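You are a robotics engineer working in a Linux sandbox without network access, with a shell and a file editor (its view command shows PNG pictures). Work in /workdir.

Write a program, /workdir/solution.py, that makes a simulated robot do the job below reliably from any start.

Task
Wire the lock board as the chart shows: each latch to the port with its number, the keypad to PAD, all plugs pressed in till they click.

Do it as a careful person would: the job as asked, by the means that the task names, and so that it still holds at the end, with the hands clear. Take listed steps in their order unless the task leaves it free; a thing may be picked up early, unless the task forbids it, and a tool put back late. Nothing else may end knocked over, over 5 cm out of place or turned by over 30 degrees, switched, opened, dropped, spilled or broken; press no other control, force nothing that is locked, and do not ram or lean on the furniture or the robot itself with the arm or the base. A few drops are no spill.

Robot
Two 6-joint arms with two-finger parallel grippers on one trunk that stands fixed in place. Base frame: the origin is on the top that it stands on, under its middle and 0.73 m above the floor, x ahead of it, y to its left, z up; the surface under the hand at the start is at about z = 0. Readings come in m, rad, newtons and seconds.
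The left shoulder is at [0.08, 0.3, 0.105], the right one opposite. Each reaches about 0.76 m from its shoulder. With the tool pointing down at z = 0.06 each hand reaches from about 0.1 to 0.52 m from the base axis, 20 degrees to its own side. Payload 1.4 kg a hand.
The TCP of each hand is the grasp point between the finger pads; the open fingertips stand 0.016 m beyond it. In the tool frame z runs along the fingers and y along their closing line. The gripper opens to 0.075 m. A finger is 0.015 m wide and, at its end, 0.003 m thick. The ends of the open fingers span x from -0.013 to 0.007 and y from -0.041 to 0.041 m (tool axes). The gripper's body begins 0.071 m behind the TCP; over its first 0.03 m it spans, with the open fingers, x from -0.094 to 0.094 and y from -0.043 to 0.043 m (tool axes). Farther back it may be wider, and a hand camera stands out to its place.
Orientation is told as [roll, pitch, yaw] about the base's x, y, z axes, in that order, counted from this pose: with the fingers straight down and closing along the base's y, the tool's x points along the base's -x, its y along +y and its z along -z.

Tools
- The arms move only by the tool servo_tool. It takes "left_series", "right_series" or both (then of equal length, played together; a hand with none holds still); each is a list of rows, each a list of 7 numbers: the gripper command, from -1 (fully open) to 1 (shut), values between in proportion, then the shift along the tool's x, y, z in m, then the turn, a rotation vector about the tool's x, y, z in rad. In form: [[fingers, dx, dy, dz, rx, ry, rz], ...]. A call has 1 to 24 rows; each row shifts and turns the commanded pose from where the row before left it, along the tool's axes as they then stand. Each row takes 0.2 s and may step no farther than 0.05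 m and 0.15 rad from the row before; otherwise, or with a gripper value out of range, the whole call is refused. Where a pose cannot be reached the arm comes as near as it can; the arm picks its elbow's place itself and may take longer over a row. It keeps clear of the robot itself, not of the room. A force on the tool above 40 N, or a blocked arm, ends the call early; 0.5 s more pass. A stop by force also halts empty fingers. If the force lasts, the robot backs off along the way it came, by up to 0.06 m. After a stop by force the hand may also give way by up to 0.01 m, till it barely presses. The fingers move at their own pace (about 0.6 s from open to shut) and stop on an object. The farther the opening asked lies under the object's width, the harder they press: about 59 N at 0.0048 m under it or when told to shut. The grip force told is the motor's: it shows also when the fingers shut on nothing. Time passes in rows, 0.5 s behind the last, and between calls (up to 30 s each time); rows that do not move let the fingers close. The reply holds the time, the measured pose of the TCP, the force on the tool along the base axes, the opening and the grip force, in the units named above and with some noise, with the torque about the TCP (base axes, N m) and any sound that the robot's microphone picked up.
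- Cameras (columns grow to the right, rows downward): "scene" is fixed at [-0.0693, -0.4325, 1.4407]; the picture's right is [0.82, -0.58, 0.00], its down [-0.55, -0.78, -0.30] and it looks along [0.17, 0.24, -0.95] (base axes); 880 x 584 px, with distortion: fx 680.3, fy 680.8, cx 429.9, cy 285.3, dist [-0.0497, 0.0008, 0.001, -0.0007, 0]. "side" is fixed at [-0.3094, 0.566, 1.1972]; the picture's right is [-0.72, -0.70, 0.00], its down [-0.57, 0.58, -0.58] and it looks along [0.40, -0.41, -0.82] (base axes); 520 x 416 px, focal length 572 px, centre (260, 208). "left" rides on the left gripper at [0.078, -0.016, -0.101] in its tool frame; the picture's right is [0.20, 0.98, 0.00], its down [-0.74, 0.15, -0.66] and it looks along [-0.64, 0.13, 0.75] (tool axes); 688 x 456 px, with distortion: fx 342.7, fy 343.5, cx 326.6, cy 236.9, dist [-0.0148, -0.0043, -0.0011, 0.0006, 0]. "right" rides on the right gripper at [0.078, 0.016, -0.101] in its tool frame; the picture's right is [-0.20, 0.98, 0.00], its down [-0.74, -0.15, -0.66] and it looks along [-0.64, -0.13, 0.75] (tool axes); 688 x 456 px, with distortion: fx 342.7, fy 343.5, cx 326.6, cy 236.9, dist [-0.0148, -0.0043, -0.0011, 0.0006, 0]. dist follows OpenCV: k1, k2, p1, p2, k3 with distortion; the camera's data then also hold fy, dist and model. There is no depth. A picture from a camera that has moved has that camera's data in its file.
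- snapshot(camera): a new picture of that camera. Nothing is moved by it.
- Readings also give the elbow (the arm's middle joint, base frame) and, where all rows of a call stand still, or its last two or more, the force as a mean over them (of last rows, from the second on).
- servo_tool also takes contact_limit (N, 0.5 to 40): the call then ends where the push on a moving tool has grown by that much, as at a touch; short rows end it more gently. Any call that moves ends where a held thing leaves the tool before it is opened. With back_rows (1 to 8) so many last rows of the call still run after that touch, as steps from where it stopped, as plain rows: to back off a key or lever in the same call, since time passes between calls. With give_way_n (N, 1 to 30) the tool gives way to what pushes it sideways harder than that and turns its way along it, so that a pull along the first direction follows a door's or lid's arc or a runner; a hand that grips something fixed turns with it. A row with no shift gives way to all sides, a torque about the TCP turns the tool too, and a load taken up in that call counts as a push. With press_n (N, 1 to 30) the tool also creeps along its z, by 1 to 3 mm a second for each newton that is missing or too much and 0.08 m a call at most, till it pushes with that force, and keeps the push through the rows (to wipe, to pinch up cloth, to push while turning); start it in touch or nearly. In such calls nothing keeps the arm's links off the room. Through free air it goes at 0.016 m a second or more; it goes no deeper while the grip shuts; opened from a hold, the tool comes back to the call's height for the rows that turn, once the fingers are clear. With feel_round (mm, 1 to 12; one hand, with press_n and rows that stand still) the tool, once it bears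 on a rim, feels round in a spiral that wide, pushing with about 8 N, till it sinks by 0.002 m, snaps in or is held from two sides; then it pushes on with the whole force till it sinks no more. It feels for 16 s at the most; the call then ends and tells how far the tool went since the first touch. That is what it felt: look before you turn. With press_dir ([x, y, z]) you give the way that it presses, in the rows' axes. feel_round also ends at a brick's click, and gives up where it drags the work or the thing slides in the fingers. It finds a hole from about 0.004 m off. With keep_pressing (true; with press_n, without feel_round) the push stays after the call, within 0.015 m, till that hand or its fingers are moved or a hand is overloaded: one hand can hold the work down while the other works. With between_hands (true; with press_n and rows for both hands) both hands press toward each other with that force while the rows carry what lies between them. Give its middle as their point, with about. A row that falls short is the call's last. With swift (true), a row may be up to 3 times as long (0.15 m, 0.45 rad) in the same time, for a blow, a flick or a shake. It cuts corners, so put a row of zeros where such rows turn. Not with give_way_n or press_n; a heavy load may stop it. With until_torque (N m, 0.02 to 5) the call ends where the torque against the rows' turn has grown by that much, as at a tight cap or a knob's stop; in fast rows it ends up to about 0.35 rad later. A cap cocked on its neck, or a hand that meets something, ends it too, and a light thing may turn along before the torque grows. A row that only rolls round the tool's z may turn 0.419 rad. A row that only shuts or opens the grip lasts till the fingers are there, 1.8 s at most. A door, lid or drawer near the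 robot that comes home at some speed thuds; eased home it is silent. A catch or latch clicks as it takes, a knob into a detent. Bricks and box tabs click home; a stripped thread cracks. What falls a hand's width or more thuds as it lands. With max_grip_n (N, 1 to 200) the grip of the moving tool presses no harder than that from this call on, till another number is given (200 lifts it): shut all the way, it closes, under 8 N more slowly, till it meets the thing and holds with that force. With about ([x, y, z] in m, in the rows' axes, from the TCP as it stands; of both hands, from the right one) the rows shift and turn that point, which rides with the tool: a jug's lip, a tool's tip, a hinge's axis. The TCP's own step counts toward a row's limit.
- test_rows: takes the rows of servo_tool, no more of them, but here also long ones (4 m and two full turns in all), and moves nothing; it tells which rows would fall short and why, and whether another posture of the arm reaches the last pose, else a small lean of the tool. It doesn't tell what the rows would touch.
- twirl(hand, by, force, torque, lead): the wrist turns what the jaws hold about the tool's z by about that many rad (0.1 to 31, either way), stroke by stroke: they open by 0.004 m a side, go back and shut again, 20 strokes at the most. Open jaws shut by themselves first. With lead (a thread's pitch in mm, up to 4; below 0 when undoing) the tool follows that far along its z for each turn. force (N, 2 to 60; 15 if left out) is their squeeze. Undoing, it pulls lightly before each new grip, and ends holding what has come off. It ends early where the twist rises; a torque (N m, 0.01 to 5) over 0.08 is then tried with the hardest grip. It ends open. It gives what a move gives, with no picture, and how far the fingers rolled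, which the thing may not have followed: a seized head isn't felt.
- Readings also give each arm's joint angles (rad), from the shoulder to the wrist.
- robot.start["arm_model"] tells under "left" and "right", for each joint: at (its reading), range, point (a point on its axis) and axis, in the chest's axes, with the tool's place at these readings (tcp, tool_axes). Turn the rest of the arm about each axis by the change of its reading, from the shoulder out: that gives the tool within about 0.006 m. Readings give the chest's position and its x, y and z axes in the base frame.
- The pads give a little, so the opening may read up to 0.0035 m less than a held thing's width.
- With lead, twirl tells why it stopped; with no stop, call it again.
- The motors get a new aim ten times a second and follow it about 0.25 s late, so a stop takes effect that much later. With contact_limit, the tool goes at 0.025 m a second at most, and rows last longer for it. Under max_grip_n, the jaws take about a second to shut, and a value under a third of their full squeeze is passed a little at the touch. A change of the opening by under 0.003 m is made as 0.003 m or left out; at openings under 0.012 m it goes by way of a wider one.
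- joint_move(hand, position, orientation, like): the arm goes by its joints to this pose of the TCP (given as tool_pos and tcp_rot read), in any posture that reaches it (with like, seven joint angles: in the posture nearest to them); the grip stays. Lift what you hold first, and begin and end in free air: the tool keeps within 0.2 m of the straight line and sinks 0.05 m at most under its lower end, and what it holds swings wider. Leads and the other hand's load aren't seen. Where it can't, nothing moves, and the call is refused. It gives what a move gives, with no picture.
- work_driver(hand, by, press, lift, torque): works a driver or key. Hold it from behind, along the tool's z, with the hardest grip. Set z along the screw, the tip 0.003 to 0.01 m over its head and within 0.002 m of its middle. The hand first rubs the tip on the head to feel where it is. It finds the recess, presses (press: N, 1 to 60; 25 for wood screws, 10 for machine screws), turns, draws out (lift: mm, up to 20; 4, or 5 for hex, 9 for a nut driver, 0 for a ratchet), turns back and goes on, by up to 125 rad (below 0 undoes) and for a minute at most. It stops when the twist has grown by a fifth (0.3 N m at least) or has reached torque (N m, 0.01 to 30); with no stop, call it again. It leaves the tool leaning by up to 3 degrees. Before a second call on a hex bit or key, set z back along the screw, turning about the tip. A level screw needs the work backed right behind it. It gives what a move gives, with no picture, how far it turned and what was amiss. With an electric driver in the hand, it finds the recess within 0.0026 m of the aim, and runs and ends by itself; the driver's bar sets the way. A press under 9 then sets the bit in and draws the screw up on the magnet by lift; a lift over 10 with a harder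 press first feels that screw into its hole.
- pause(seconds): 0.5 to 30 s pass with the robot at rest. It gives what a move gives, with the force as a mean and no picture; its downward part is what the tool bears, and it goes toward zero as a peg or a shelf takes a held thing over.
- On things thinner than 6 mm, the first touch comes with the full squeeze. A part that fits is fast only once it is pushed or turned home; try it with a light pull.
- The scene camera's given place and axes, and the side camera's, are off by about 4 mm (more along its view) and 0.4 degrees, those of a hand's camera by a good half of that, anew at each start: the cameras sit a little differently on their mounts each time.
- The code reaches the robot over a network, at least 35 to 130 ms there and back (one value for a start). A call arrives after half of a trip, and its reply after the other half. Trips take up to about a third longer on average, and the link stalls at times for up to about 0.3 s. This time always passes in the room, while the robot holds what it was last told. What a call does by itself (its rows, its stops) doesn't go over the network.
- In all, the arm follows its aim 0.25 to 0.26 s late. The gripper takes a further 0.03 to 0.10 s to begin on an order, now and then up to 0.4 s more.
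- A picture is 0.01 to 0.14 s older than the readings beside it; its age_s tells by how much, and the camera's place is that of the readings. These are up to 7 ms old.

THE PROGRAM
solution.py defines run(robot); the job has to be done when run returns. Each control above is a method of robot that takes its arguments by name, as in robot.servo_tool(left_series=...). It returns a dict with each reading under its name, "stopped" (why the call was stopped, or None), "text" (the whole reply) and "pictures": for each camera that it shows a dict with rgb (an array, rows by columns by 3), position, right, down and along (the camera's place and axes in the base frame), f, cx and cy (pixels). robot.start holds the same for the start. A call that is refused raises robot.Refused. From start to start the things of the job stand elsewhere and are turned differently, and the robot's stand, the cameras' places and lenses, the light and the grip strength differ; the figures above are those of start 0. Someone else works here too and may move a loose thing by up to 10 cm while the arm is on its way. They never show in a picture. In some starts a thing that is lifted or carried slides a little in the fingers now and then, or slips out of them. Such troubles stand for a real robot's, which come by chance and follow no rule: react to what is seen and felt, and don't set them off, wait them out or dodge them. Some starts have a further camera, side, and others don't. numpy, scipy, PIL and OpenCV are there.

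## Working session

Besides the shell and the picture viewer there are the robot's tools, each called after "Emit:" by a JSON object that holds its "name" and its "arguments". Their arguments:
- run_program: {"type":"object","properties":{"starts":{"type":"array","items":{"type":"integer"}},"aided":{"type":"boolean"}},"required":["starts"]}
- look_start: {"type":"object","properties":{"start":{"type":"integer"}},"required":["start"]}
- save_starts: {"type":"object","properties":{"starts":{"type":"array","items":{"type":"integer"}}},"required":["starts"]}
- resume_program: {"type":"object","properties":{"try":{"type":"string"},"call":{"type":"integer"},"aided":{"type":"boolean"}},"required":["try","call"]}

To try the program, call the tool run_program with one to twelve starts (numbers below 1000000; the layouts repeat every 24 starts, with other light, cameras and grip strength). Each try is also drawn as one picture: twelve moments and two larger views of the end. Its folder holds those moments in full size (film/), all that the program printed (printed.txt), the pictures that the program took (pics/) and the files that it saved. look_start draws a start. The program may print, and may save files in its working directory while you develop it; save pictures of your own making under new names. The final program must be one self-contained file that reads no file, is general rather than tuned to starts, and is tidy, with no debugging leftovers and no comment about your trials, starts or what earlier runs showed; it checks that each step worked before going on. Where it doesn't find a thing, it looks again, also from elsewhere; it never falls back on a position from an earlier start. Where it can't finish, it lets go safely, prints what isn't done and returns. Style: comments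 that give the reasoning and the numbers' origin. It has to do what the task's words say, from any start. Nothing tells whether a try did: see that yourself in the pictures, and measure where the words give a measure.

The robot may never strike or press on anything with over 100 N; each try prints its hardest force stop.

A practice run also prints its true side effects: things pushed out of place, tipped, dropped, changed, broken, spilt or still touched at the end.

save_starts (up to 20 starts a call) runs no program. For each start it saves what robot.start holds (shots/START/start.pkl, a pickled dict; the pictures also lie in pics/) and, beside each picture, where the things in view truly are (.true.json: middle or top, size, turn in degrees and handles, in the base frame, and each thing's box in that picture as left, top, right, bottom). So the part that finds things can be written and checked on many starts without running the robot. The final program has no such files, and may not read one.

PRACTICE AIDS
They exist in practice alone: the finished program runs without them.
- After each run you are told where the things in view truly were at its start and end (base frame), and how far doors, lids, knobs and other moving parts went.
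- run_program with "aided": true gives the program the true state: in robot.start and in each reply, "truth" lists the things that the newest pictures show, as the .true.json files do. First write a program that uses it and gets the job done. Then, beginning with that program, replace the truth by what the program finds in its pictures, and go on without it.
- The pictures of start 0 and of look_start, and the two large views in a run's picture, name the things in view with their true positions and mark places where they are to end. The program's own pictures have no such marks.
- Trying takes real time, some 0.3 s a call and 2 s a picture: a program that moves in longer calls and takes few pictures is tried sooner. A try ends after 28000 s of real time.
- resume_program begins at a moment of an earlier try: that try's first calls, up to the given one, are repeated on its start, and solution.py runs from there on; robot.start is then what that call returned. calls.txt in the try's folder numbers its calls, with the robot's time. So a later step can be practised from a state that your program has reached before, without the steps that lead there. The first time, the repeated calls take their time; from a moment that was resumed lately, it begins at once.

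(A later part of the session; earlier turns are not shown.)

```bash
cd /workdir; cat src/10_base.py src/40_arm.py src/90_run.py
```

```text
import contextlib
import copy
import itertools

import cv2
import numpy as np
from scipy.ndimage import map_coordinates
from scipy.spatial.distance import cdist
from scipy.spatial.transform import Rotation

# ---------------------------------------------------------------------------
# Rotations and the arms' kinematics
# ---------------------------------------------------------------------------

UP = np.array([0.0, 0.0, 1.0])
TOOL_DOWN = np.diag([-1.0, 1.0, -1.0])    # tool axes at roll = pitch = yaw = 0
SIDE = {"left": 1, "right": -1}

# Joint ranges and link sizes are those of robot.start["arm_model"]; the third joint is a dummy.
# The elbow is straight at 0.24 rad, where the arm loses its hold on the tool, so it stays bent.
Q_LOW = np.array([-2.583, -1.536, -1.0, 0.4, -1.536, 0.035, -2.059])
Q_HIGH = np.array([3.019, 2.059, 1.0, 3.054, 1.536, 3.107, 2.059])
UPPER_ARM = 0.264
FOREARM = np.array([0.245, 0.0, 0.06])
WRIST_DROP = 0.074                        # from the wrist's pitch axis to its yaw axis
WRIST_TO_TCP = np.array([0.044, 0.0, 0.1663])


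def rot_x(a):
    c, s = np.cos(a), np.sin(a)
    return np.array([[1, 0, 0], [0, c, -s], [0, s, c]])


def rot_y(a):
    c, s = np.cos(a), np.sin(a)
    return np.array([[c, 0, s], [0, 1, 0], [-s, 0, c]])


def rot_z(a):
    c, s = np.cos(a), np.sin(a)
    return np.array([[c, -s, 0], [s, c, 0], [0, 0, 1]])


def rot(vector):
    return cv2.Rodrigues(np.array(vector, float))[0]


def rot_vector(R):
    return Rotation.from_matrix(R).as_rotvec()


def norm(v):
    return float(np.linalg.norm(v))


def first(option):
    return option[0]


def heading(angle):
    return np.array([np.cos(angle), np.sin(angle), 0.0])


def tool_axes(facing, tilt=0.0):
    """Fingers down, the camera's side of the hand toward the heading `facing`.

    A positive tilt swings the fingertips toward that heading and so raises the camera.
    """
    return rot_z(facing + np.pi) @ rot_y(tilt) @ TOOL_DOWN


def facing_of(R):
    return np.arctan2(R[0, 1], -R[1, 1])


def arm_base(hand):
    return np.array([0.06, 0.3 * SIDE[hand], 0.105])


def forward(hand, q):
    """TCP, tool axes and the joints' centres (shoulder, elbow, wrist pitch, wrist yaw)."""
    s = SIDE[hand]
    turn = rot_z(-s * q[0])
    fore = q[1] + q[3] - np.pi / 2
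    wrist = turn @ rot_y(fore + q[4] - np.pi / 2)
    shoulder = arm_base(hand) + 0.02 * turn[:, 0]
    elbow = shoulder + turn @ rot_y(q[1])[:, 2] * UPPER_ARM
    pitch = elbow + turn @ rot_y(fore) @ FOREARM
    yaw = pitch - WRIST_DROP * wrist[:, 2]
    R = wrist @ rot_x(s * (q[5] - np.pi / 2)) @ rot_z(s * q[6]) @ TOOL_DOWN
    return yaw + R @ WRIST_TO_TCP, R, (shoulder, elbow, pitch, yaw)


def inverse(hand, p, R):
    """Joint angles (elbow up) for a pose, whatever their ranges; None if the arm is too short."""
    s = SIDE[hand]
    w = p - R @ WRIST_TO_TCP - arm_base(hand)
    azimuth = np.arctan2(w[1], w[0])
    M = rot_z(-azimuth) @ R @ TOOL_DOWN
    pitch = np.arctan2(M[0, 2], M[2, 2])
    u = np.hypot(w[0], w[1]) + WRIST_DROP * np.sin(pitch) - 0.02
    v = w[2] + WRIST_DROP * np.cos(pitch)
    a, b, d = UPPER_ARM, norm(FOREARM), np.hypot(u, v)
    if not 0.05 < d < a + b - 0.001:
        return None
    q1 = np.arctan2(u, v) - np.arccos((a * a + d * d - b * b) / (2 * a * d))
    q3 = np.pi - np.arccos((a * a + b * b - d * d) / (2 * a * b)) + np.arctan2(FOREARM[2], FOREARM[0])
    return np.array([-s * azimuth, q1, 0.0, q3, pitch + np.pi - q1 - q3,
                     np.pi / 2 - s * np.arcsin(M[1, 2]), s * np.arctan2(M[1, 0], M[1, 1])])


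def joint_margin(q):
    return -1.0 if q is None else float(np.minimum(q - Q_LOW, Q_HIGH - q).min())


def slope(function, x, step):
    """Jacobian by central differences; `step` is one number or one for each unknown."""
    step = np.broadcast_to(step, len(x))
    return np.array([(function(x + d) - function(x - d)) / (2 * h) for d, h in zip(np.diag(step), step)]).T


def robust_fit(misfit, x0, spread, scale, start=None, rounds=6):
    """Gauss-Newton fit of x, a priori x0 +- spread, in which misfits beyond `scale` fade out."""
    x = np.array(x0 if start is None else start, float)
    spread = np.asarray(spread, float)
    for _ in range(rounds):
        e, J = misfit(x), slope(misfit, x, spread * 0.02) * spread
        w = 1 / (scale ** 2 + e ** 2)
        x += spread * np.linalg.solve(J.T @ (J * w[:, None]) + np.eye(len(x)), -J.T @ (w * e) - (x - x0) / spread)
    return x


# ---------------------------------------------------------------------------
# An arm that learns where it truly is
# ---------------------------------------------------------------------------

# How far each joint trails its command while it moves (rad), and how stiff it is (N m / rad);
# both fitted to the joints' readings against their commands.
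FRICTION = np.array([0.0045, 0.012, 0.0, 0.007, 0.010, 0.008, 0.008])
STIFFNESS = np.array([80, 80, np.inf, 80, 20, 20, 20])
# The unknowns between readings and truth, with their spread: six joint offsets, the give of
# shoulder and elbow with reach, the plate's place, and a small rest (shift, turn) that holds
# only near the pose where it was seen.
ERROR_SPREAD = np.array([0.03, 0.02, 0.02, 0.04, 0.04, 0.05, 0.03, 0.03, 0.012, 0.012, 0.001,
                         0.001, 0.001, 0.001, 0.005, 0.005, 0.005])
LOCAL = slice(11, 17)
FULL_OPENING = 0.075


class Setback(Exception):
    """A step did not work out; the job goes on from what is then seen."""


class Arm:
    def __init__(self, robot, hand):
        self.robot, self.hand = robot, hand
        self.mount = camera_mount(hand)
        self.error, self.cov = np.zeros(len(ERROR_SPREAD)), np.diag(ERROR_SPREAD ** 2)
        self.grip = -1.0
        self.heard = ""
        self.q = None
        self.read(robot.start)
        self.command = self.q                   # the joint angles last commanded
        picture = robot.start["pictures"][hand]
        place = measure_mount(View(picture), self.mount, self.opening)
        if place is not None:
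            self.mount = self.mount[0], place
        self.open_view = self.masked(picture)   # what the open fingers leave free of the picture

    # -- where the hand is

    def read(self, reply):
        h = self.hand
        R = Rotation.from_euler("xyz", reply[h + "_tcp_rot"]).as_matrix() @ TOOL_DOWN
        # The pose is read more finely than the joints.
        q = inverse(h, np.array(reply[h + "_tool_pos"]), R)
        coarse = np.array(reply[h + "_joint angles"])
        q = q if q is not None and np.abs(q - coarse).max() < 0.02 else coarse
        if self.q is not None:
            kept = np.ones(len(self.error))
            kept[LOCAL] = np.exp(-norm(q - self.q) / 0.6)
            self.error *= kept
            self.cov = self.cov * np.outer(kept, kept) + np.diag((1 - kept ** 2) * ERROR_SPREAD ** 2)
        self.q = q
        self.opening, self.squeeze = reply[h + "_grip_width"], reply[h + "_grasp_force"]
        self.heard += str(reply.get("heard", ""))
        self.reply = reply
        return reply

    def true_pose(self, q, error=None):
        error = self.error if error is None else error
        _, _, (shoulder, elbow, _, wrist) = forward(self.hand, q)
        offset = np.array([*error[:2], 0.0, *error[2:6]])
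        offset[1] += error[6] * (np.hypot(*(wrist - shoulder)[:2]) - 0.3)
        offset[3] += error[7] * (np.hypot(*(wrist - elbow)[:2]) - 0.25)
        p, R, _ = forward(self.hand, q + offset)
        return p + error[8:11] + error[11:14], rot(error[14:17]) @ R

    @property
    def pose(self):
        return self.true_pose(self.q)

    def at(self, point):
        """Where a point that rides with the tool is."""
        p, R = self.pose
        return p + R @ point

    def joints_for(self, p, R, rounds=3):
        """The readings at which the tool truly has this pose; None if the arm is too short."""
        aim_p, aim_R = p, R
        for _ in range(rounds):
            q = inverse(self.hand, aim_p, aim_R)
            if q is None:
                return None
            got_p, got_R = self.true_pose(q)
            aim_p, aim_R = aim_p + p - got_p, R @ got_R.T @ aim_R
        return inverse(self.hand, aim_p, aim_R)

    def camera_pose(self, error=None):
        p, R = self.true_pose(self.q, error)
        return R @ self.mount[0], p + R @ self.mount[1]

    def filtered(self, misfit, noise, loose):
        """The error and its covariance after a measurement; misfits beyond `loose` fade out."""
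        x, prior = self.error.copy(), np.linalg.inv(self.cov)
        for scale in (8 * loose, 4 * loose, 2 * loose, loose, loose):
            e, J = misfit(x), slope(misfit, x, 1e-4)
            w = 1 / (noise ** 2 * (1 + (e / scale) ** 2) ** 2)
            information = prior + J.T @ (J * w[:, None])
            x -= np.linalg.solve(information, J.T @ (w * e) + prior @ (x - self.error))
        return x, np.linalg.inv(information)

    def picture(self):
        return self.masked(self.robot.snapshot(camera=self.hand)["pictures"][self.hand])

    def masked(self, picture):
        view = View(picture).seen_from(self.camera_pose())
        for polygon in finger_outlines(view, self.mount, self.opening):
            cv2.fillConvexPoly(view.free, np.round(polygon).astype(np.int32), 0.0)
        view.free[355:] = 0                     # the gripper's rails fill the picture's foot
        return view

    def sight_plate(self, view, plate):
        """Correct the arm's error by the plate's landmarks; gives how many of them agree."""
        def centre(error):
            p, R = self.true_pose(self.q, error)
            return p + R[:, 2] * max(p[2], 0.0)

        if view.shows([plate.point(x, y) for x, y, _, _ in MARKS]).sum() < 3:
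            return 0
        J = slope(centre, self.error, 1e-4)
        doubt = 1000 * np.sqrt(np.trace(J @ self.cov @ J.T))
        error, cov, agree = self.error, self.cov, 0
        if doubt > 8:
            seen, _ = search_plate([view], plate.origin, (0.07, 0.07), plate.yaw + np.radians(np.arange(-10, 11, 2)))
            points, pixels = seen.marks_in(view, 9.0)
            points = plate.point(*seen.local(points).T)
        else:
            points, pixels = plate.marks_in(view, 3 * doubt + 3)
        for final in (False, True):
            if len(points) < 3:
                agree = 0
                break

            def misfit(x):
                return (view.project(points, self.camera_pose(x)) - pixels).ravel()

            error, cov = self.filtered(misfit, 0.3, 1.5)
            agree = int((np.linalg.norm(misfit(error).reshape(-1, 2), axis=1) < 1.2).sum())
            if not final:
                view.R, view.t = self.camera_pose(error)
                points, pixels = plate.marks_in(view, 2.4)
        if agree >= (3 if doubt <= 8 else 7):
            self.error, self.cov = error, cov
        else:
            agree = 0
        view.R, view.t = self.camera_pose()
        return agree

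    # -- moving

    def send(self, joints, **options):
        """Command these joint angles in turn, in rows within the servo's limits."""
        rows = []
        last_p, last_R, _ = forward(self.hand, self.command)
        for q in np.clip(joints, Q_LOW + 0.002, Q_HIGH - 0.002):
            p, R, _ = forward(self.hand, q)
            turn = rot_vector(last_R.T @ R)
            n = int(max(norm(p - last_p) / 0.049, norm(turn) / 0.148)) + 1
            rows += [[float(v) for v in (self.grip, *(last_R @ rot(turn * k / n)).T @ (p - last_p) / n, *turn / n)]
                     for k in range(n)]
            last_p, last_R, self.command = p, R, q
        for i in range(0, len(rows), 24):
            try:
                reply = self.read(self.robot.servo_tool(**{self.hand + "_series": rows[i:i + 24]}, **options))
                stopped, short = reply["stopped"], "out of reach" in reply["text"]
            except self.robot.Refused as why:
                stopped, short = why, False
            if stopped or short:
                missed = norm(self.command - self.q) > 0.1 or i + 24 < len(rows)
                self.rebase()
                if stopped or missed:
                    raise Setback(f"the {self.hand} arm was stopped: {stopped or 'out of reach'}")

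    def rebase(self):
        """Make the commanded pose known again, by a joint move to where the arm is."""
        self.command = np.clip(self.q, Q_LOW + 0.01, Q_HIGH - 0.01)
        p, R, _ = forward(self.hand, self.command)
        angles = Rotation.from_matrix(R @ TOOL_DOWN).as_euler("xyz")
        self.read(self.robot.joint_move(hand=self.hand, position=p.tolist(), orientation=angles.tolist(),
                                        like=self.command.tolist()))

    def open_to(self, width):
        """The fingers' opening from the next move on; 0 shuts them."""
        self.grip = 1 - 2 * width / FULL_OPENING

    def wait(self, rows=1, **options):
        self.send([self.command] * rows, **options)

    def check_reach(self, joints):
        if min(map(joint_margin, joints)) < -0.05:
            raise Setback(f"the {self.hand} arm does not reach")

    def through(self, joints, **options):
        """Follow joint waypoints, each joint led by its friction so that it arrives."""
        self.check_reach(joints)
        commands, last, lead = [], self.q, np.clip(self.command - self.q, -2.5 * FRICTION, 2.5 * FRICTION)
        for q in joints:
            way, moving = np.sign(q - last), np.abs(q - last) > 0.0012
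            # A joint that already pulls the right way keeps the lead that it has shown to need.
            lead = np.where(moving, way * np.where(way * lead > 0.7 * FRICTION, way * lead, FRICTION), lead)
            last = np.where(moving, q, last)
            commands.append(q + lead)
        self.send(commands, **options)

    def move(self, *poses, step=0.03, **options):
        """Go in straight lines through `poses`, by `step` in a row at most."""
        joints, (last_p, last_R) = [], self.pose
        for p, R in poses:
            turn = rot_vector(R @ last_R.T)
            n = int(max(norm(p - last_p) / step, norm(turn) / 0.125)) + 1
            joints += [self.joints_for(last_p + (p - last_p) * k / n, rot(turn * k / n) @ last_R)
                       for k in range(1, n + 1)]
            last_p, last_R = p, R
        self.through(joints, **options)

    def settle(self, pose, point, tolerance, tries):
        """Nudge the joints until the tool's `point` is within the tolerance of its aim."""
        for _ in range(tries):
            if norm((pose[0] + pose[1] @ point - self.at(point)) * [1, 1, 0.6]) < tolerance:
                break
            self.move(pose)

    def spring(self, q, point, force):
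        """How far beyond `q` the soft joints have to be commanded for `point` to push with `force`."""
        def place(q):
            p, R, _ = forward(self.hand, q)
            return p + R @ point

        return force @ slope(place, q, 1e-4) / STIFFNESS

    def bear(self, poses, point, force, rows=2):
        """Go through poses at which `point` pushes with `force`."""
        joints = [self.joints_for(*pose) for pose in poses]
        self.check_reach(joints)
        lead = self.spring(joints[-1], point, force) + FRICTION * np.tanh((joints[-1] - self.q) / 0.002)
        self.ramp([q + lead for q in joints], [rows] * len(joints))

    def ramp(self, stops, rows):
        self.send([q for a, b, n in zip([self.command, *stops], stops, rows) for q in np.linspace(a, b, n + 1)[1:]])

    def land(self, q, descent, point):
        """Lift `point` and stand it down with 3.5 N about where the joint angles `q` put it.

        `descent` is the joints' way for the last 14 mm down. Every joint comes from the same side
        each time, from beyond its play of 0.01 rad, so the point misses by the same each time.
        """
        way = np.where(descent < 0, -1, 1) * (FRICTION > 0)
        lead, run_up = way * FRICTION, way * np.maximum(np.abs(descent), 0.015)
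        over = q - 0.3 * descent + lead
        self.ramp([self.q - 0.7 * descent - lead, q - run_up - lead, over, over, q + 0.2 * descent + lead,
                   q + 0.2 * descent + lead + self.spring(q, point, -3.5 * UP)], [2, 2, 3, 1, 2, 1])
def run(robot):
    job = Job(robot)
    try:
        job.prepare()
    except Setback as why:
        print("Nothing is wired:", why)
        return
    job.work()
    missing = [socket for socket in SOCKETS if socket not in job.room.seated]
    print("Not done: no plug is home in " + ", ".join(missing) if missing else "All plugs have clicked home.")
```

```bash
cd /workdir; cat src/50_room.py src/60_plan.py src/35_fingers.py
```

```text
# ---------------------------------------------------------------------------
# What the hand has to keep clear of
# ---------------------------------------------------------------------------

def finger_balls():
    """One finger as balls (x, y, z, radius), with its pad in the plane y = 0."""
    balls = []
    for z in np.array([12.7, 6, -1, -8, -16, -27, -40, -55]) / 1000:
        x0, x1, y0, y1 = (np.interp(-z, -FINGER[:, 0], FINGER[:, k]) for k in range(1, 5))
        r = (y1 - y0) / 2
        balls += [[x, y0 + r, z, r] for x in np.linspace(x0 + r, x1 - r, int((x1 - x0) / 0.011) + 2)]
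    return np.array(balls)


FINGER_BALLS = finger_balls()
# The gripper's body, its motor and the camera, in tool axes, from the robot's data and pictures.
BODY_BALLS = np.array([[x, y, -0.086, 0.016] for x in (-0.08, -0.055, -0.03, -0.003) for y in (-0.029, 0, 0.029)]
                      + [[-0.044, 0, -0.13, 0.04], [0.085, 0.012, -0.108, 0.026], [0.085, -0.012, -0.108, 0.026]])
# The camera pole and the arms' feet and columns, as wide as test_rows keeps the hand off them.
TRUNK_BALLS = np.array([[0, 0, 0.01, 0.065]] + [[0, 0, z, 0.03] for z in np.arange(0.06, 0.5, 0.04)]
                       + [[0.06, s * y, z, r] for s in (1, -1) for y, z, r in (
                           (0.3, 0.105, 0.066), (0.3, 0.05, 0.058), (0.23, 0, 0.058), (0.3, 0, 0.058), (0.37, 0, 0.058))])
HANG = np.array([-0.04, 0.0, -0.04])      # where a held lead's cord turns downward from the leaning hand
CHART_LEAN, CHART_FOOT, CHART_WIDTH = np.radians(30), 128.0, 410.0
# Boxes on the plate and beside it, with the level of their tops (mm over the bench). The keypad
# counts as 5 mm higher, for its keys; the last one is the neighbour's station.
BOXES = np.array([(0, 0, 2000, 2000, 0), (*PLATE_BOX, 3), (*BOARD_BOX, 18), (*KEYPAD_BOX, 23)]
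                 + [(*box, 18) for box in LATCH_BOX.values()]
                 + [(x, 207 * np.sign(y), 9, 5, 18) for x, y in LATCH.values()] + [(0, 1470, 2000, 1000, 110)], float)


def arm_balls(arm, q, opening):
    """Hand and links as balls in the base frame. The farther from the fingertips, the less well
    their place is known, so they grow by 6 % of that distance."""
    finger = FINGER_BALLS + [0, opening / 2, 0, 0]
    hand = np.vstack([finger, finger * [1, -1, 1, 1], BODY_BALLS])
    hand[:, 3] += 0.06 * np.maximum(0.0127 - hand[:, 2], 0)
    p, R = arm.true_pose(q)
    hand[:, :3] = hand[:, :3] @ R.T + p
    shoulder, elbow, pitch, yaw = forward(arm.hand, q)[2]
    links = np.vstack([np.linspace(shoulder, elbow, 5)[3:], np.linspace(elbow, pitch, 5)[1:], yaw])
    return np.vstack([hand, np.c_[links, np.full(len(links), 0.055)]])


def thinned(hand, joints):
    """Of closely spaced waypoints, those that make one servo row each."""
    poses = [forward(hand, q)[:2] for q in joints]
    kept, (last_p, last_R) = [], poses[0]
    for q, pose, (p, R) in zip(joints[1:], poses[1:], poses[2:]):
        if norm(p - last_p) > 0.043 or norm(rot_vector(last_R.T @ R)) > 0.14:
            kept.append(q)
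            last_p, last_R = pose
    return kept + [joints[-1]]


def plug_balls(plug):
    return np.array([[*(plug.place + z * plug.nose), r]
                     for z, r in ((0.016, 0.003), (0.006, 0.008), (-0.006, 0.008), (-0.019, 0.004))])


def find_chart(view, plate):
    """The chart's span along the plate's y (mm), from its two green columns; else all it could take."""
    z, y = np.mgrid[30:200:5.0, -450:451:5.0]
    rgb = view.sample(view.balanced(), plate.point(CHART_FOOT + 15 + z * np.tan(CHART_LEAN), y, z - 1000 * TOP))
    green = np.mean((rgb[..., 1] - rgb[..., 0]) / (rgb[..., 1] + 10) > 0.25, 0)
    middles = np.arange(-150, 151, 5)
    score = [min(green[np.abs(y[0] - middle - side) < 45].mean() for side in (-135, 135)) for middle in middles]
    middle, doubt = (middles[np.argmax(score)], 20) if max(score) > 0.25 else (0, 110)
    return middle - CHART_WIDTH / 2 - doubt, middle + CHART_WIDTH / 2 + doubt


class Room:
    def __init__(self, plate, arms):
        self.plate, self.arms = plate, arms
        self.chart = -315.0, 315.0
        self.seated = {}                        # the plugs that have clicked, by socket
        self.loose = []                         # the other plugs, as last seen
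        self.failed = []                        # tool poses at which the step in hand went wrong

    def on_bench(self, place):
        """Whether a place belongs to this work: within the arms' reach, off chart and neighbour."""
        x, y, _ = self.plate.local(place)
        return (min(norm(place - arm_base(hand)) for hand in SIDE) < 0.66 and place[0] > 0 and y < 470
                and not (x > CHART_FOOT + 25 and self.chart[0] + 20 < y < self.chart[1] - 20))

    def obstacles(self, arm, target=None):
        """Balls for the trunk, the other arm and all plugs but `target`."""
        other = self.arms["left" if arm.hand == "right" else "right"]
        balls = [TRUNK_BALLS, arm_balls(other, other.q, other.opening)[2 * len(FINGER_BALLS) - 10:] + [0, 0, 0, 0.02]]
        for plug in [*self.seated.values(), *self.loose]:
            if target is None or norm(plug.place - target.place) > 0.013:
                balls.append(plug_balls(plug))
        return np.vstack(balls)

    def gap(self, arm, q, opening, obstacles):
        """The least distance between the arm at these joint angles and the room."""
        balls = arm_balls(arm, q, opening)
        x, y, z = self.plate.local(balls[:, :3]).T[:, :, None] + np.array([0, 0, 1000 * TOP])[:, None, None]
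        beyond = np.array([np.abs(x - BOXES[:, 0]) - BOXES[:, 2], np.abs(y - BOXES[:, 1]) - BOXES[:, 3], z - BOXES[:, 4]])
        boxes = np.linalg.norm(np.maximum(beyond, 0), axis=0) + np.minimum(beyond.max(0), 0)
        before = (CHART_FOOT - x) * np.cos(CHART_LEAN) + z * np.sin(CHART_LEAN)
        chart = np.max([before, self.chart[0] - y, y - self.chart[1]], 0)
        others = cdist(balls[:, :3], obstacles[:, :3]) - obstacles[:, 3]
        return (np.hstack([boxes / 1000, chart / 1000, others]).min(1) - balls[:, 3]).min()

    def strain(self, arm, poses, opening, obstacles):
        """A cost that grows near the joints' ends, the room and poses that failed; inf if it can't be."""
        joints = [arm.joints_for(*pose, rounds=1) for pose in poses]
        margin = min(map(joint_margin, joints))
        if margin < 0.03:
            return np.inf
        gap = min(self.gap(arm, q, opening, obstacles) for q in joints)
        alike = sum(np.exp(-(norm(p - poses[0][0]) / 0.05) ** 2 - 2 * (3 - np.trace(R.T @ poses[0][1])))
                    for p, R in self.failed)
        return np.inf if gap < -0.001 else 0.15 / margin + np.exp(-gap / 0.004) + 3 * alike

    def route(self, arm, goal, height):
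        """Joint waypoints to `goal` and the least gap along them.

        They lie on a line in joint space, but the shoulder leans back as far as it takes to
        pass at `height` and clear of things.
        """
        obstacles = self.obstacles(arm)
        ends = [arm.true_pose(q)[0] for q in (arm.q, goal)]
        length = norm(ends[1] - ends[0]) + 0.04 * np.abs(goal - arm.q)[4:].max()
        n = int(max(length / 0.012, norm(goal - arm.q) / 0.05)) + 1
        joints, least = [], np.inf
        for share in np.arange(1, n) / n:
            line = arm.q + (goal - arm.q) * share
            level = min(height, ends[0][2] + 1.5 * length * share, ends[1][2] + 1.5 * length * (1 - share))
            for lean in np.arange(0, 0.8, 0.025):
                q = line - [0, lean, 0, 0, 0, 0, 0]
                if arm.true_pose(q)[0][2] >= level and self.gap(arm, q, arm.opening, obstacles) > 0.008:
                    break
            else:
                q, least = line, min(least, self.gap(arm, line, arm.opening, obstacles))
            joints.append(q)
        return thinned(arm.hand, [arm.q, *joints, goal]), least

    @staticmethod
    def raised(arm, height):
        """Joint angles with the TCP straight over its place; the hand leans outward as far as that takes."""
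        p, R = arm.pose
        axis = np.cross(p - arm_base(arm.hand), UP)
        options = [arm.joints_for(np.r_[p[:2], max(p[2], height)], rot(lean * axis / norm(axis)) @ R)
                   for lean in np.arange(0, 0.9, 0.1)]
        return next((q for q in options if joint_margin(q) > 0), arm.q)

    def rest(self, arm):
        """Joint angles with the arm drawn in, high, and turned 80 degrees away from the plate."""
        x, y, _ = self.plate.origin - arm_base(arm.hand)
        away = np.arctan2(y, x) + SIDE[arm.hand] * np.radians(80)
        return inverse(arm.hand, arm_base(arm.hand) + 0.24 * heading(away) + 0.11 * UP,
                       tool_axes(away + np.pi, np.radians(-35)))

    def viewpoint(self, arm, points, earlier=()):
        """Cost, pose and line of sight for a look at the points, unlike the `earlier` lines of sight."""
        # The line of sight through the middle of the picture's upper half, clear of the fingers.
        sight = np.array([-0.39, 0.08 * SIDE[arm.hand], 0.917])
        target = (np.min(points, 0) + np.max(points, 0)) / 2
        obstacles, best = self.obstacles(arm), (np.inf, None, None)
        for facing, tilt, far in itertools.product(range(0, 360, 30), range(-30, 46, 15), (0.25, 0.3, 0.35)):
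            R = tool_axes(np.radians(facing), np.radians(tilt))
            ray = R @ sight
            camera = target - far * ray
            p = camera - R @ arm.mount[1]
            q = inverse(arm.hand, p, R)
            if joint_margin(q) > 0:
                # Best from near by and from above, but with the fingers over the arching cords.
                hidden = 1 - arm.open_view.seen_from((R @ arm.mount[0], camera)).shows(points).mean()
                cost = (8 * far + 4 * (1 + ray[2]) + 6 * hidden + 30 * max(0.16 - p[2], 0) + 0.6 * norm(q - arm.q)
                        + sum(4 * np.exp(-norm(ray - other) / 0.3) for other in earlier))
                if cost < best[0]:
                    cost += self.strain(arm, [(p, R)], FULL_OPENING, obstacles)
                    best = min(best, (cost, (p, R), ray), key=first)
        return best

    def open_ground(self):
        """Places on bench, plate and board, and how far each is from edges, chart, plugs and wired cords."""
        x, y = (a.reshape(-1, 1) for a in np.mgrid[-260:90:20, -330:331:20])
        beyond = np.array([np.abs(x - BOXES[2:, 0]) - BOXES[2:, 2], np.abs(y - BOXES[2:, 1]) - BOXES[2:, 3]])
        edges = np.linalg.norm(np.maximum(beyond, 0), axis=0) + np.minimum(beyond.max(0), 0)
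        on_board = edges[:, 0] < 0
        edges[:, 0] = np.abs(edges[:, 0])
        # The hand needs 30 mm more room before the chart than a finger does.
        chart = np.max([CHART_FOOT - x, self.chart[0] - y, y - self.chart[1]], 0) - 30
        places = self.plate.point(x[:, 0], y[:, 0], np.where(on_board, 0, -16))
        taken = [plug.place for plug in [*self.seated.values(), *self.loose]] + [
            place for _, a, b in WIRING if a in self.seated and b in self.seated
            for place in np.linspace(self.seated[a].place, self.seated[b].place, 6)]
        return places, np.hstack([edges / 1000, chart / 1000, cdist(places, np.reshape(taken, (-1, 3))) - 0.01]).min(1)

    def hanging(self, arm, place, levels):
        """Joint angles that hang a held lead over `place` from each of the levels; None if there are none.

        The hand has to lean outward to get so high. It rolls so that the cord leaves it sideways.
        """
        x, y, _ = place - arm_base(arm.hand)
        obstacles, options = self.obstacles(arm), []
        for lean, roll in itertools.product(np.radians(range(45, 91, 5)), (1.7, -1.7)):
            R = tool_axes(np.arctan2(y, x) + np.pi, -lean) @ rot_z(roll)
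            poses = [(np.r_[(place - R @ HANG)[:2], level], R) for level in levels]
            cost = self.strain(arm, poses, 0.015, obstacles)
            if cost < np.inf:
                joints = [arm.joints_for(*pose) for pose in poses]
                options.append((cost + 2 * lean + 0.3 * norm(joints[0] - arm.q), joints))
        return min(options, key=first)[1] if options else None
# ---------------------------------------------------------------------------
# Choosing how to take a plug, turn it in the fingers and push it home
# ---------------------------------------------------------------------------
# A plug lies level but goes in upright, and the hand can't lean by the 90 degrees between. So
# it is held lightly and its nose is pushed against the side of a box, which turns it upright.

GRIP = np.array([-0.001, 0.0, 0.0105])    # the middle of the pads' hold, about which a plug turns
PICK_OPENINGS = 0.032, 0.023              # 9 mm to spare on each side of a plug, or 4 where it is tight
RELEASE_OPENING = 0.028
ANGLES = np.radians([15, 25, 5, 35, -5])  # angles to turn a plug to; the camera sees the nose best from 15 on


def wall_spots():
    """Places on the sides of board and latches (mm) with room before them, and the way into each."""
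    spots = [(-104, y, 0) for y in (-40, 0, 40)] + [(x, 70 * s, -90 * s) for x in (-80, -25, 25) for s in (1, -1)]
    for n, (x, y) in LATCH.items():
        s = np.sign(y)
        spots += [(x + dx, 202 * s, -90 * s) for dx in (-17.5, 17.5) if (n, dx) != (6, -17.5)]
        spots += [(x + dx, 132 * s, 90 * s) for dx in (-14, 14)]
    return spots + [(-124, 150, 0), (-124, 185, 0), (88, 180, 180), (88, -180, 180)]


def held_at(kind, across, angle, shallow=0.0):
    """As a plug is best taken: by its middle, or 4 mm behind that if it has far to turn and slide."""
    ahead = np.interp(abs(angle - ANGLES[0]), np.radians([20, 45]), [-0.001, 0.004])
    return Held(kind, across, GRIP + [ahead * np.sin(angle), 0, min(ahead, 0) * np.cos(angle) + shallow], angle)


def turned(held, angle):
    """A plug after a turn between the pads; the push that turns it also slides it by 10 mm a radian."""
    by = angle - held.angle
    return held.at(GRIP + rot_y(by) @ (held.place - GRIP) + 0.01 * by * rot_y(angle)[:, 0], angle)


def upright_pose(held, facing, place):
    """The tool's pose that stands the plug upright with its tip at `place`."""
    R = tool_axes(facing, -held.angle)
    return place - R @ held.tip, R


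def shifted(pose, by):
    return pose[0] + by, pose[1]


def backed(pose, by):
    return pose[0] - by * pose[1][:, 2], pose[1]


class Grasp:
    def __init__(self, plug, axes, held, opening):
        self.plug, self.axes, self.held, self.opening = plug, axes, held, opening

    def pose(self, plug):
        return plug.place - self.axes @ self.held.place, self.axes

    def suits(self, plug):
        """Whether a new sight of the plug differs from the one planned for by no more than its noise."""
        return norm(plug.place - self.plug.place) < 0.007 and plug.nose @ self.plug.nose > 0.985


class Turn:
    """Turning a held plug to `angle` by pushing its nose toward the heading `way` against a wall."""

    def __init__(self, held, angle, spot, way):
        self.held, self.angle, self.spot, self.way = held, angle, spot, heading(way)
        self.sense = 1 if held.angle > angle else -1
        self.facing = way if self.sense > 0 else way + np.pi
        # The nose ends 5 degrees short of upright, and starts at most 52 from it, or it would
        # rather slide back between the pads than turn.
        last = self.sense * np.radians(5) - angle
        self.tilts = self.sense * min(self.sense * last, np.radians(52) - self.sense * held.angle), last

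    def pose(self, held, gap=0.0):
        """The tool's pose that sets the plug, as it is then held, with its nose `gap` before the wall."""
        # The hand keeps its tilt for the first quarter of the turn, where the nose has the least leverage.
        tilt = np.interp((held.angle - self.held.angle) / (self.angle - self.held.angle), [0.25, 1], self.tilts)
        R, shape = tool_axes(self.facing, tilt), SHAPE[held.kind]
        nose = (placed(shape.nose, held.pose) - held.tip) @ R.T
        # The nose tends to creep up the 15 mm wall, so it starts 2.5 mm over its foot; at the end
        # only the nose may lie under the wall's top.
        depth = min(0.0125 + nose[:, 2].min(), shape.tip - shape.half[2]
                    + np.interp(abs(held.angle + tilt), np.radians([15, 35]), [-0.001, 0.004]))
        return self.spot - depth * UP - ((nose @ self.way).max() + gap) * self.way - R @ held.tip, R

    def bears(self, tip):
        """Whether a nose with its tip there is at the wall, and low enough not to slip over it."""
        return tip[2] < TOP - 0.0045 and -0.012 < (tip - self.spot) @ self.way < 0.004


class Planner:
    """The cheapest ways in which one arm can bring a plug from near `source` into a socket."""

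    def __init__(self, room, arm, kind, socket, source):
        self.room, self.arm, self.kind, self.source = room, arm, kind, source
        self.hole = room.plate.point(*SOCKETS[socket])
        self.obstacles = room.obstacles(arm)
        self.known = {}

    def insertion(self, held):
        """Cost and facing."""
        if not np.radians(-15) < held.angle < np.radians(45):
            return np.inf, None
        # A red plug is round. A blue one's wider side has to lie along the plate's x.
        facings = range(0, 360, 15) if self.kind == "red" else (90, 270) if held.across else (0, 180)
        best = np.inf, None
        for facing in self.room.plate.yaw + np.radians(facings):
            pose = upright_pose(held, facing, self.hole - 0.009 * UP)
            # The cord leaves the hand on the side away from the camera, best toward where it came from.
            trail = (self.source - self.hole) @ heading(facing) / norm(self.source - self.hole)
            cost = ((held.angle - ANGLES[0]) / np.radians(20)) ** 2 + 0.3 * (1 + trail)
            if cost < best[0]:
                cost += self.room.strain(self.arm, [pose, shifted(pose, 0.04 * UP)], RELEASE_OPENING, self.obstacles)
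                best = min(best, (cost, facing), key=first)
        return best

    def turn(self, held, angle, bound):
        """Cost and Turn, if there is one under the bound."""
        plate, best = self.room.plate, (bound, None)
        for (x, y, way), skew in itertools.product(wall_spots(), (0, -20, 20)):
            spot = plate.point(x, y)
            detour = norm(spot - self.source) + norm(self.hole - spot) - norm(self.hole - self.source)
            cost = 1.5 + abs(angle - held.angle) / 0.6 + 8 * detour + abs(skew) / 25
            if cost < best[0]:
                turn = Turn(held, angle, spot, plate.yaw + np.radians(way + skew))
                start = turn.pose(held, 0.006)
                poses = [start, turn.pose(turned(held, angle)), shifted(start, 0.035 * UP)]
                cost += self.room.strain(self.arm, poses, 0.015, self.obstacles)
                best = min(best, (cost, turn), key=first)
        return best if best[1] else (np.inf, None)

    def way(self, held):
        """Cost, the Turn that is needed or None, and the facing in which to push the plug in."""
        cost, facing = self.insertion(held)
        best = cost, None, facing
        for angle in ANGLES[np.abs(ANGLES - held.angle) > np.radians(15)]:
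            if (angle, held.across) not in self.known:
                self.known[angle, held.across] = self.insertion(held_at(self.kind, held.across, angle))
            cost, facing = self.known[angle, held.across]
            if cost + 1.5 < best[0]:
                more, turn = self.turn(held, angle, best[0] - cost)
                best = min(best, (cost + more, turn, facing), key=first)
        return best

    def grasp(self, plug, bound=np.inf, near=None):
        """Cost and Grasp, with what follows it counted in; best with the tool's axes like `near`."""
        options = []
        for quarter, angle, roll, skew in itertools.product(range(4), range(-95, 116, 10), (0, -14, 14), range(-28, 29, 14)):
            # The pads square up a plug that they meet a little rolled or askew.
            R = plug.axes @ rot_z(np.radians(90 * quarter + roll)) @ rot_y(-np.radians(angle)) @ rot_z(np.radians(skew))
            if R[2, 2] < -0.6:
                cost = abs(roll) / 8 + abs(skew) / 14 + (max(abs(angle) - 65, 0) / 25) ** 2 + (1 + R[2, 2])
                if near is not None:
                    cost += 3 * (3 - np.trace(near.T @ R)) + 2 * np.sqrt(max(3 - np.trace(near.T @ R), 0))
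                options += [(cost + 1.5 * shallow + 1.2 * tight, R, angle, quarter % 2 == 0, shallow, tight)
                            for shallow in (0, 1) for tight in range(1 + (abs(skew) < 20))]
        obstacles, best = self.room.obstacles(self.arm, plug), (bound, None)
        # A plug that seems sunk in the bench shows that the arm is higher than it is thought to be.
        sunk = max(0.0, -lowest(plug.kind, plug.pose)) * UP
        for cost, R, angle, across, shallow, tight in sorted(options, key=first):
            if cost >= best[0]:
                break
            held = held_at(plug.kind, across or plug.kind == "red", np.radians(angle), 0.003 * shallow)
            pose, key = (plug.place - R @ held.place, R), ("way", angle, held.across)
            if cost + self.known.get(key, 0) < best[0]:
                cost += self.room.strain(self.arm, [shifted(pose, sunk), backed(pose, 0.055)], PICK_OPENINGS[tight], obstacles)
                if cost < best[0]:
                        self.known[key] = self.way(held)[0]
                    best = min(best, (cost + self.known[key], Grasp(plug, R, held, PICK_OPENINGS[tight])), key=first)
        return best if best[1] else (np.inf, None)
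# ---------------------------------------------------------------------------
# The fingers in the hand's own picture
# ---------------------------------------------------------------------------

# A finger's cross-sections (z, x from, x to, y from, y to; y from its pad), fitted to its outline.
FINGER = np.array([[14.2, -5.5, 6.4, 0.0, 2.9],
                   [-12.9, -29.4, 6.7, 0.8, 7.5],
                   [-61.8, -62.4, 7.0, 4.3, 27.8]]) / 1000


def finger_parts(opening):
    return [np.array([[x, s * (opening / 2 + y), z]
                      for z, *xs, y0, y1 in FINGER[k:k + 2] for x in xs for y in (y0, y1)])
            for s in (1, -1) for k in (0, 1)]


def camera_mount(hand):
    """The hand camera's nominal axes and place in the tool frame, from the robot's data."""
    s = SIDE[hand]
    along = np.array([-0.6428, 0.1332 * s, 0.7544])
    right = np.array([0.2029 * s, 0.9792, 0.0])
    along /= norm(along)
    right -= along * (right @ along)
    right /= norm(right)
    return np.array([right, np.cross(along, right), along]).T, np.array([0.0782, -0.0162 * s, -0.1013])


def finger_outlines(view, mount, opening):
    return [hull(view.project(part, mount)) for part in finger_parts(opening)]


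def measure_mount(view, mount, opening):
    """The camera's true place on the hand, from the dark fingers' outline; None if unclear."""
    grey = cv2.GaussianBlur(view.rgb.astype(np.float32).max(2), (0, 0), 0.6)
    R, place = mount
    for reach in (14, 5, 2):
        outlines = finger_outlines(view, (R, place), opening)
        points, normals = (np.vstack(a) for a in zip(*(along_outline(o, 2.0, 1.0) for o in outlines)))
        # The model is good for the fingers' front halves, which lie above the picture's lower third.
        keep = (np.min([outside(o, points + normals) for o in outlines], 0) > 0.5) & (points[:, 1] < 290)
        steps = np.arange(-reach - 3, reach + 3.1, 0.5)
        edges = []
        for point, normal, v in zip(points[keep], normals[keep], profiles(grey, points[keep], normals[keep], steps)):
            rise = np.where(v[:-4] < 85, np.log(v[4:] + 5) - np.log(v[:-4] + 5), 0)
            i = rise[3:-4].argmax() + 5
            if v[i + 5] > 1.6 * v[i - 5] + 10:
                dark = 1 - np.clip((v[i - 4:i + 5] - v[i - 5]) / (v[i + 5] - v[i - 5]), 0, 1)
                edges.append(point + normal * (steps[i - 4] - 0.25 + 0.5 * dark.sum()))
        if len(edges) < 100:
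            return None

        def misfit(place):
            return np.min([outside(o, np.array(edges)) for o in finger_outlines(view, (R, place), opening)], 0)

        place = robust_fit(misfit, mount[1], [0.003] * 3, 0.25 * reach, place)
    return place if np.median(np.abs(misfit(place))) < 0.6 else None
```

```bash
cd /workdir; cat dev/dbg.py dev/mk.py dev/lg.sh; python3 dev/mk.py 0; python3 dev/lint.py
```

```text
import pickle, time, traceback, os, functools
np.set_printoptions(precision=1, suppress=True, linewidth=220)
D = np.degrees
G = dict(calls=0, t=0.0, n=0, job=None, w0=time.time(), view=None, truth=None)

def log(*a):
    with open("log.txt", "a") as f:
        print(f"[{G['calls']:4d} {G['t']:6.1f} w{time.time() - G['w0']:4.0f}]", *a, file=f)

class Proxy:
    def __init__(self, robot):
        self._r = robot; self.start = robot.start; self.Refused = robot.Refused
    def __getattr__(self, name):
        def call(**kw):
            r = getattr(self._r, name)(**kw)
            G['calls'] += 1; G['t'] = r.get("time_s", G['t'])
            if r.get("heard") or r.get("stopped"): log("   !!", name, "heard", r.get("heard"), "stopped", r.get("stopped"))
            if "out of reach" in r.get("text", ""): log("   !! short", [l for l in r["text"].splitlines() if "out of reach" in l][0][-130:])
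            if name == "snapshot": G['truth'] = r.get("truth")
            return r
        return call

def loc(p): return G['job'].room.plate.local(p) + [0, 0, 18]
def hs(h): return f"(x{h.place[0]*1000:.1f} y{h.place[1]*1000:.1f} z{h.place[2]*1000:.1f} a{D(h.angle):.0f}{'' if h.across else ' n'})"
def ps(p): return f"{p.kind[0]}{loc(p.place)} hd{D(np.arctan2(p.nose[1], p.nose[0])):.0f} tl{D(np.arccos(-p.nose[2])):.0f} y{abs(p.axes[2,1]):.1f} q{p.quality:.2f}"
def pos(pose): return f"{loc(pose[0])} f{D(facing_of(pose[1])):.0f} t{D(np.arcsin(pose[1][:, 2] @ heading(facing_of(pose[1])))):.0f} r{D(np.arcsin(pose[1][2, 1])):.0f}"
def near_truth(arm, p):
    out = []
    for t in G['truth'] or []:
        if t["name"].endswith("plug"):
            c = np.array(t["centre"]) + arm.error[8:11]
            if norm(c - p) < 0.025: out.append(f"TRUE{loc(c)} hd{t['yaw'] - 90:.0f} tl{t['tilt']}")
    return " ".join(out)

def wrap_method(cls, name, before=None, after=None):
    old = getattr(cls, name)
    @functools.wraps(old)
    def new(self, *a, **k):
        if before: before(self, *a, **k)
        r = old(self, *a, **k)
        if after: after(self, r, *a, **k)
        return r
    setattr(cls, name, new)

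def save_view(arm, view):
    G['n'] += 1; G['view'] = view
    os.makedirs("v", exist_ok=True)
    pickle.dump(dict(png=cv2.imencode(".png", view.rgb)[1], K=view.K, dist=view.dist, R=view.R, t=view.t, hand=arm.hand, mount=arm.mount,
                     opening=arm.opening, truth=G['truth'], error=arm.error.copy(), q=arm.q, command=arm.command, plate=(G['job'].room.plate.origin, G['job'].room.plate.yaw), pose=arm.pose), open(f"v/{G['n']:03d}.pkl", "wb"))

_sp = Arm.sight_plate
def sight(self, view, plate):
    p0 = self.at(GRIP); n = _sp(self, view, plate); save_view(self, view)
    log(f"  v{G['n']} {self.hand} {pos(self.pose)} marks {n} d{(self.at(GRIP) - p0) * 1000}", f"TIP {loc(self.at(G['tip']))}" if G.get('tip') is not None else "")
    return n
Arm.sight_plate = sight

_fh = fit_held
def fit_held(view, guess, *a):
    h, q = _fh(view, guess, *a); arm = G['job'].active
    log(f"    held {hs(h)} q{q:.2f} guess {hs(guess)} open {arm.opening*1000:.1f}/{arm.squeeze} tip {loc(arm.at(h.tip))} mid {loc(arm.at(h.place))}", near_truth(arm, arm.at(h.place)))
    return h, q

_pi = plugs_in
def plugs_in(*a, **k):
    t = time.process_time(); r = _pi(*a, **k)
    log(f"    plugs ({time.process_time() - t:.1f}s)", "; ".join(ps(p) for p in r)[:400]); return r

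def checkpoint(job, *a):
    job.pending = list(a) if isinstance(a[0], Planner) else None
    if job.pending: a[0].known = {}
    robot = job.robot
    job.robot = None
    for arm in job.arms.values(): arm.robot = None; arm.open_view.rgb = arm.open_view.rgb[:1, :1]; arm.reply = {k: v for k, v in arm.reply.items() if k != "pictures"}
    def plain(o):
        if isinstance(o, (Job, Arm, Room, Plate, Plug, Planner, Held, View)): return ("OBJ", type(o).__name__, id(o), plain(o.__dict__))
        if isinstance(o, dict): return {k: plain(v) for k, v in o.items()}
        if isinstance(o, list): return [plain(v) for v in o]
        return o
    pickle.dump((plain(job), G['calls'], G['n']), open(f"cp{G['calls']:04d}.pkl", "wb"))
    job.robot = robot
    for arm in job.arms.values(): arm.robot = robot
    log("  cp", "source", loc(a[0].source)) if job.pending else log("=== CONNECT", *a)

def restore(path, robot):
    data, G['calls'], G['n'] = pickle.load(open(path, "rb")); made = {}
    def live(o):
        if isinstance(o, tuple) and len(o) == 4 and isinstance(o[0], str) and o[0] == "OBJ":
            if o[2] not in made:
                cls = globals()[o[1]]; made[o[2]] = cls.__new__(cls); made[o[2]].__dict__.update(live(o[3]))
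            return made[o[2]]
        if isinstance(o, dict): return {k: live(v) for k, v in o.items()}
        if isinstance(o, list): return [live(v) for v in o]
        return o
    job = live(data); job.robot = robot
    for arm in job.arms.values(): arm.robot = robot
    return job

wrap_method(Job, "connect", before=checkpoint)
wrap_method(Job, "seat", before=checkpoint)
wrap_method(Job, "prepare", after=lambda s, r: log("plate", s.room.plate.origin * 1000, D(s.room.plate.yaw), "chart", s.room.chart, "spots", len(s.spots), "mounts", [a.mount[1] * 1000 for a in s.arms.values()]))
wrap_method(Job, "best_of", after=lambda s, r, plugs, *a: log(f"  best of {len(plugs)}: {r[0]:.1f}", *((ps(r[2].plug), r[1].arm.hand, pos(r[2].pose(r[2].plug))) if r[1] else ())))
wrap_method(Job, "track", after=lambda s, r, *a: log("    track", ps(r), near_truth(s.active, r.place)))
wrap_method(Job, "turn", before=lambda s, arm, t, h: log(f"  TURN {hs(t.held)} -> {D(t.angle):.0f} at {loc(t.spot)} way {t.way} tilts {D(np.array(t.tilts))}"))
wrap_method(Job, "insert", before=lambda s, arm, socket, held, facing, *a: log(f"  INSERT {socket} {hs(held)} facing {D(facing):.0f}"))
wrap_method(Job, "recover", before=lambda s: log("  RECOVER", traceback.format_exc().strip().splitlines()[-1] if "Setback" in traceback.format_exc().strip().splitlines()[-1] else traceback.format_exc()))
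wrap_method(Planner, "grasp", after=lambda s, r, plug, *a, **k: k.get("near") is not None and log(f"    grasp {r[0]:.1f}", *((pos(r[1].pose(plug)), hs(r[1].held), r[1].opening) if r[1] else ())))
def bear_log(arm, r, poses, point, force, *a):
    log("      bear", force, "aim", loc(poses[-1][0] + poses[-1][1] @ point), "got", loc(arm.at(point)), "F", np.array(arm.reply[arm.hand + "_ft_force"]), "rot", D(rot_vector(arm.pose[1] @ poses[-1][1].T)))
wrap_method(Arm, "bear", after=bear_log)
wrap_method(Arm, "land", before=lambda s, q, d, point: G.update(tip=point), after=lambda s, r, q, d, point: log("      land", loc(s.at(point)), "F", np.array(s.reply[s.hand + "_ft_force"])))
wrap_method(Job, "enter", after=lambda s, r, *a: G.update(tip=None))
wrap_method(Job, "lay_out", before=lambda s, *a: log("  LAYOUT", *a))
wrap_method(Room, "hanging", after=lambda s, r, arm, place, *a: log("    hang", loc(place), r is not None))
_tc = trace_cord
def trace_cord(*a):
    r = _tc(*a); log(f"    trace {ps(r[0]) if r[0] else None} steps {len(r[1]) - 1} misfit {r[2]:.2f} last {loc(r[1][-1])} zmax {r[1][:, 2].max() * 1000:.0f}"); return r
_cg = Job.check_grip
def check_grip(arm):
    if not 0.0122 < arm.opening < 0.0157: log("    bad grip", arm.opening)
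    _cg(arm)
Job.check_grip = staticmethod(check_grip)
wrap_method(Job, "gauged", after=lambda s, r, arm, held: log("    GAUGED", hs(r), "tip", loc(arm.at(r.tip))))
_route = Room.route
def route(self, arm, goal, height):
    j, g = _route(self, arm, goal, height)
    if g < 0.008: log(f"    route gap {g*1000:.0f}")
    return j, g
Room.route = route

_fp = find_plate
def find_plate(p):
    r = _fp(p); log(f"  plate score {r[1]:.2f}"); return r
_st = stands
def stands(view, plug):
    x, q = fit_plug(view, plug.kind, lambda x: (plug.axes @ rot_z(x[0]), plug.place + x[1] * UP), np.zeros(2), [0.3, 0.012])
    r = _st(view, plug); log(f"    stands {r} {loc(plug.place)} dz {x[1] * 1000:.1f} q{q:.2f}"); return r

class Enough(BaseException): pass
SETBACKS = 5
PRESET = {}

def run(robot):
    robot = Proxy(robot); G['w0'] = time.time()
    try:
        if RESUME:
            paths = ['/workdir/runs/' + p for p in RESUME.split(',')]
            miss = lambda p: sum(norm(a.q - robot.start[h + "_joint angles"]) for h, a in restore(p, robot).arms.items())
            job = G['job'] = restore(min(paths, key=miss), robot)
            job.__dict__.setdefault("laid_out", set())
            for k in job.tries: job.tries[k] = PRESET.get(k, job.tries[k])
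        else:
            job = G['job'] = Job(robot)
        if LIMIT:
            count = [0]
            def stop(*a):
                count[0] += 1
                if count[0] > LIMIT: checkpoint(job, "stop"); raise Enough
            wrap_method(Job, "connect", before=stop)
        bad = [0]
        def many(*a):
            bad[0] += 1
            if bad[0] > SETBACKS: log("  RECOVER (last)", traceback.format_exc().strip().splitlines()[-1]); raise Enough
        wrap_method(Job, "recover", before=many)
        wrap_method(Job, "lay_out", before=lambda *a: bad.__setitem__(0, bad[0] + 0.5))
        if not RESUME: job.prepare()
        elif getattr(job, "pending", None):
            job.attempt(job.seat, *job.pending)
        job.work()
    except Enough:
        pass
    except Exception:
        log(traceback.format_exc()); print(traceback.format_exc()[-150:])
    log("END seated", list(job.room.seated)); print("seated", len(job.room.seated), "t", G['t'], "wall", round(time.time() - G['w0']))
# usage: mk.py [limit] [checkpoint]   (debug build)    |   mk.py final
import glob,sys
a=sys.argv[1:]
files=sorted(glob.glob('/workdir/src/[0-8]*.py'))
if a and a[0]=='final':
    text="\n\n\n".join(open(f).read().strip("\n") for f in files+['/workdir/src/90_run.py'])+"\n"
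else:
    text="\n\n\n".join(open(f).read().strip("\n") for f in files+['/workdir/dev/dbg.py']+a[2:])+"\n"
    text+=f"LIMIT={int(a[0]) if a else 0}\nRESUME={a[1] if len(a)>1 and a[1]!='-' else None!r}\n"
compile(text,'solution.py','exec')
open('/workdir/solution.py','w').write(text)
print(len(text.splitlines()),'lines')
#!/bin/bash
# lg.sh RUN [grep-args]
sed 's/ w *[0-9]*\]/]/; s/  */ /g; s/ guess ([^)]*)//; s/ mid \[[^]]*\]//; s/ rot \[[^]]*\]//' /workdir/runs/$1/log.txt | cut -c1-${W:-170}
2172 lines
```

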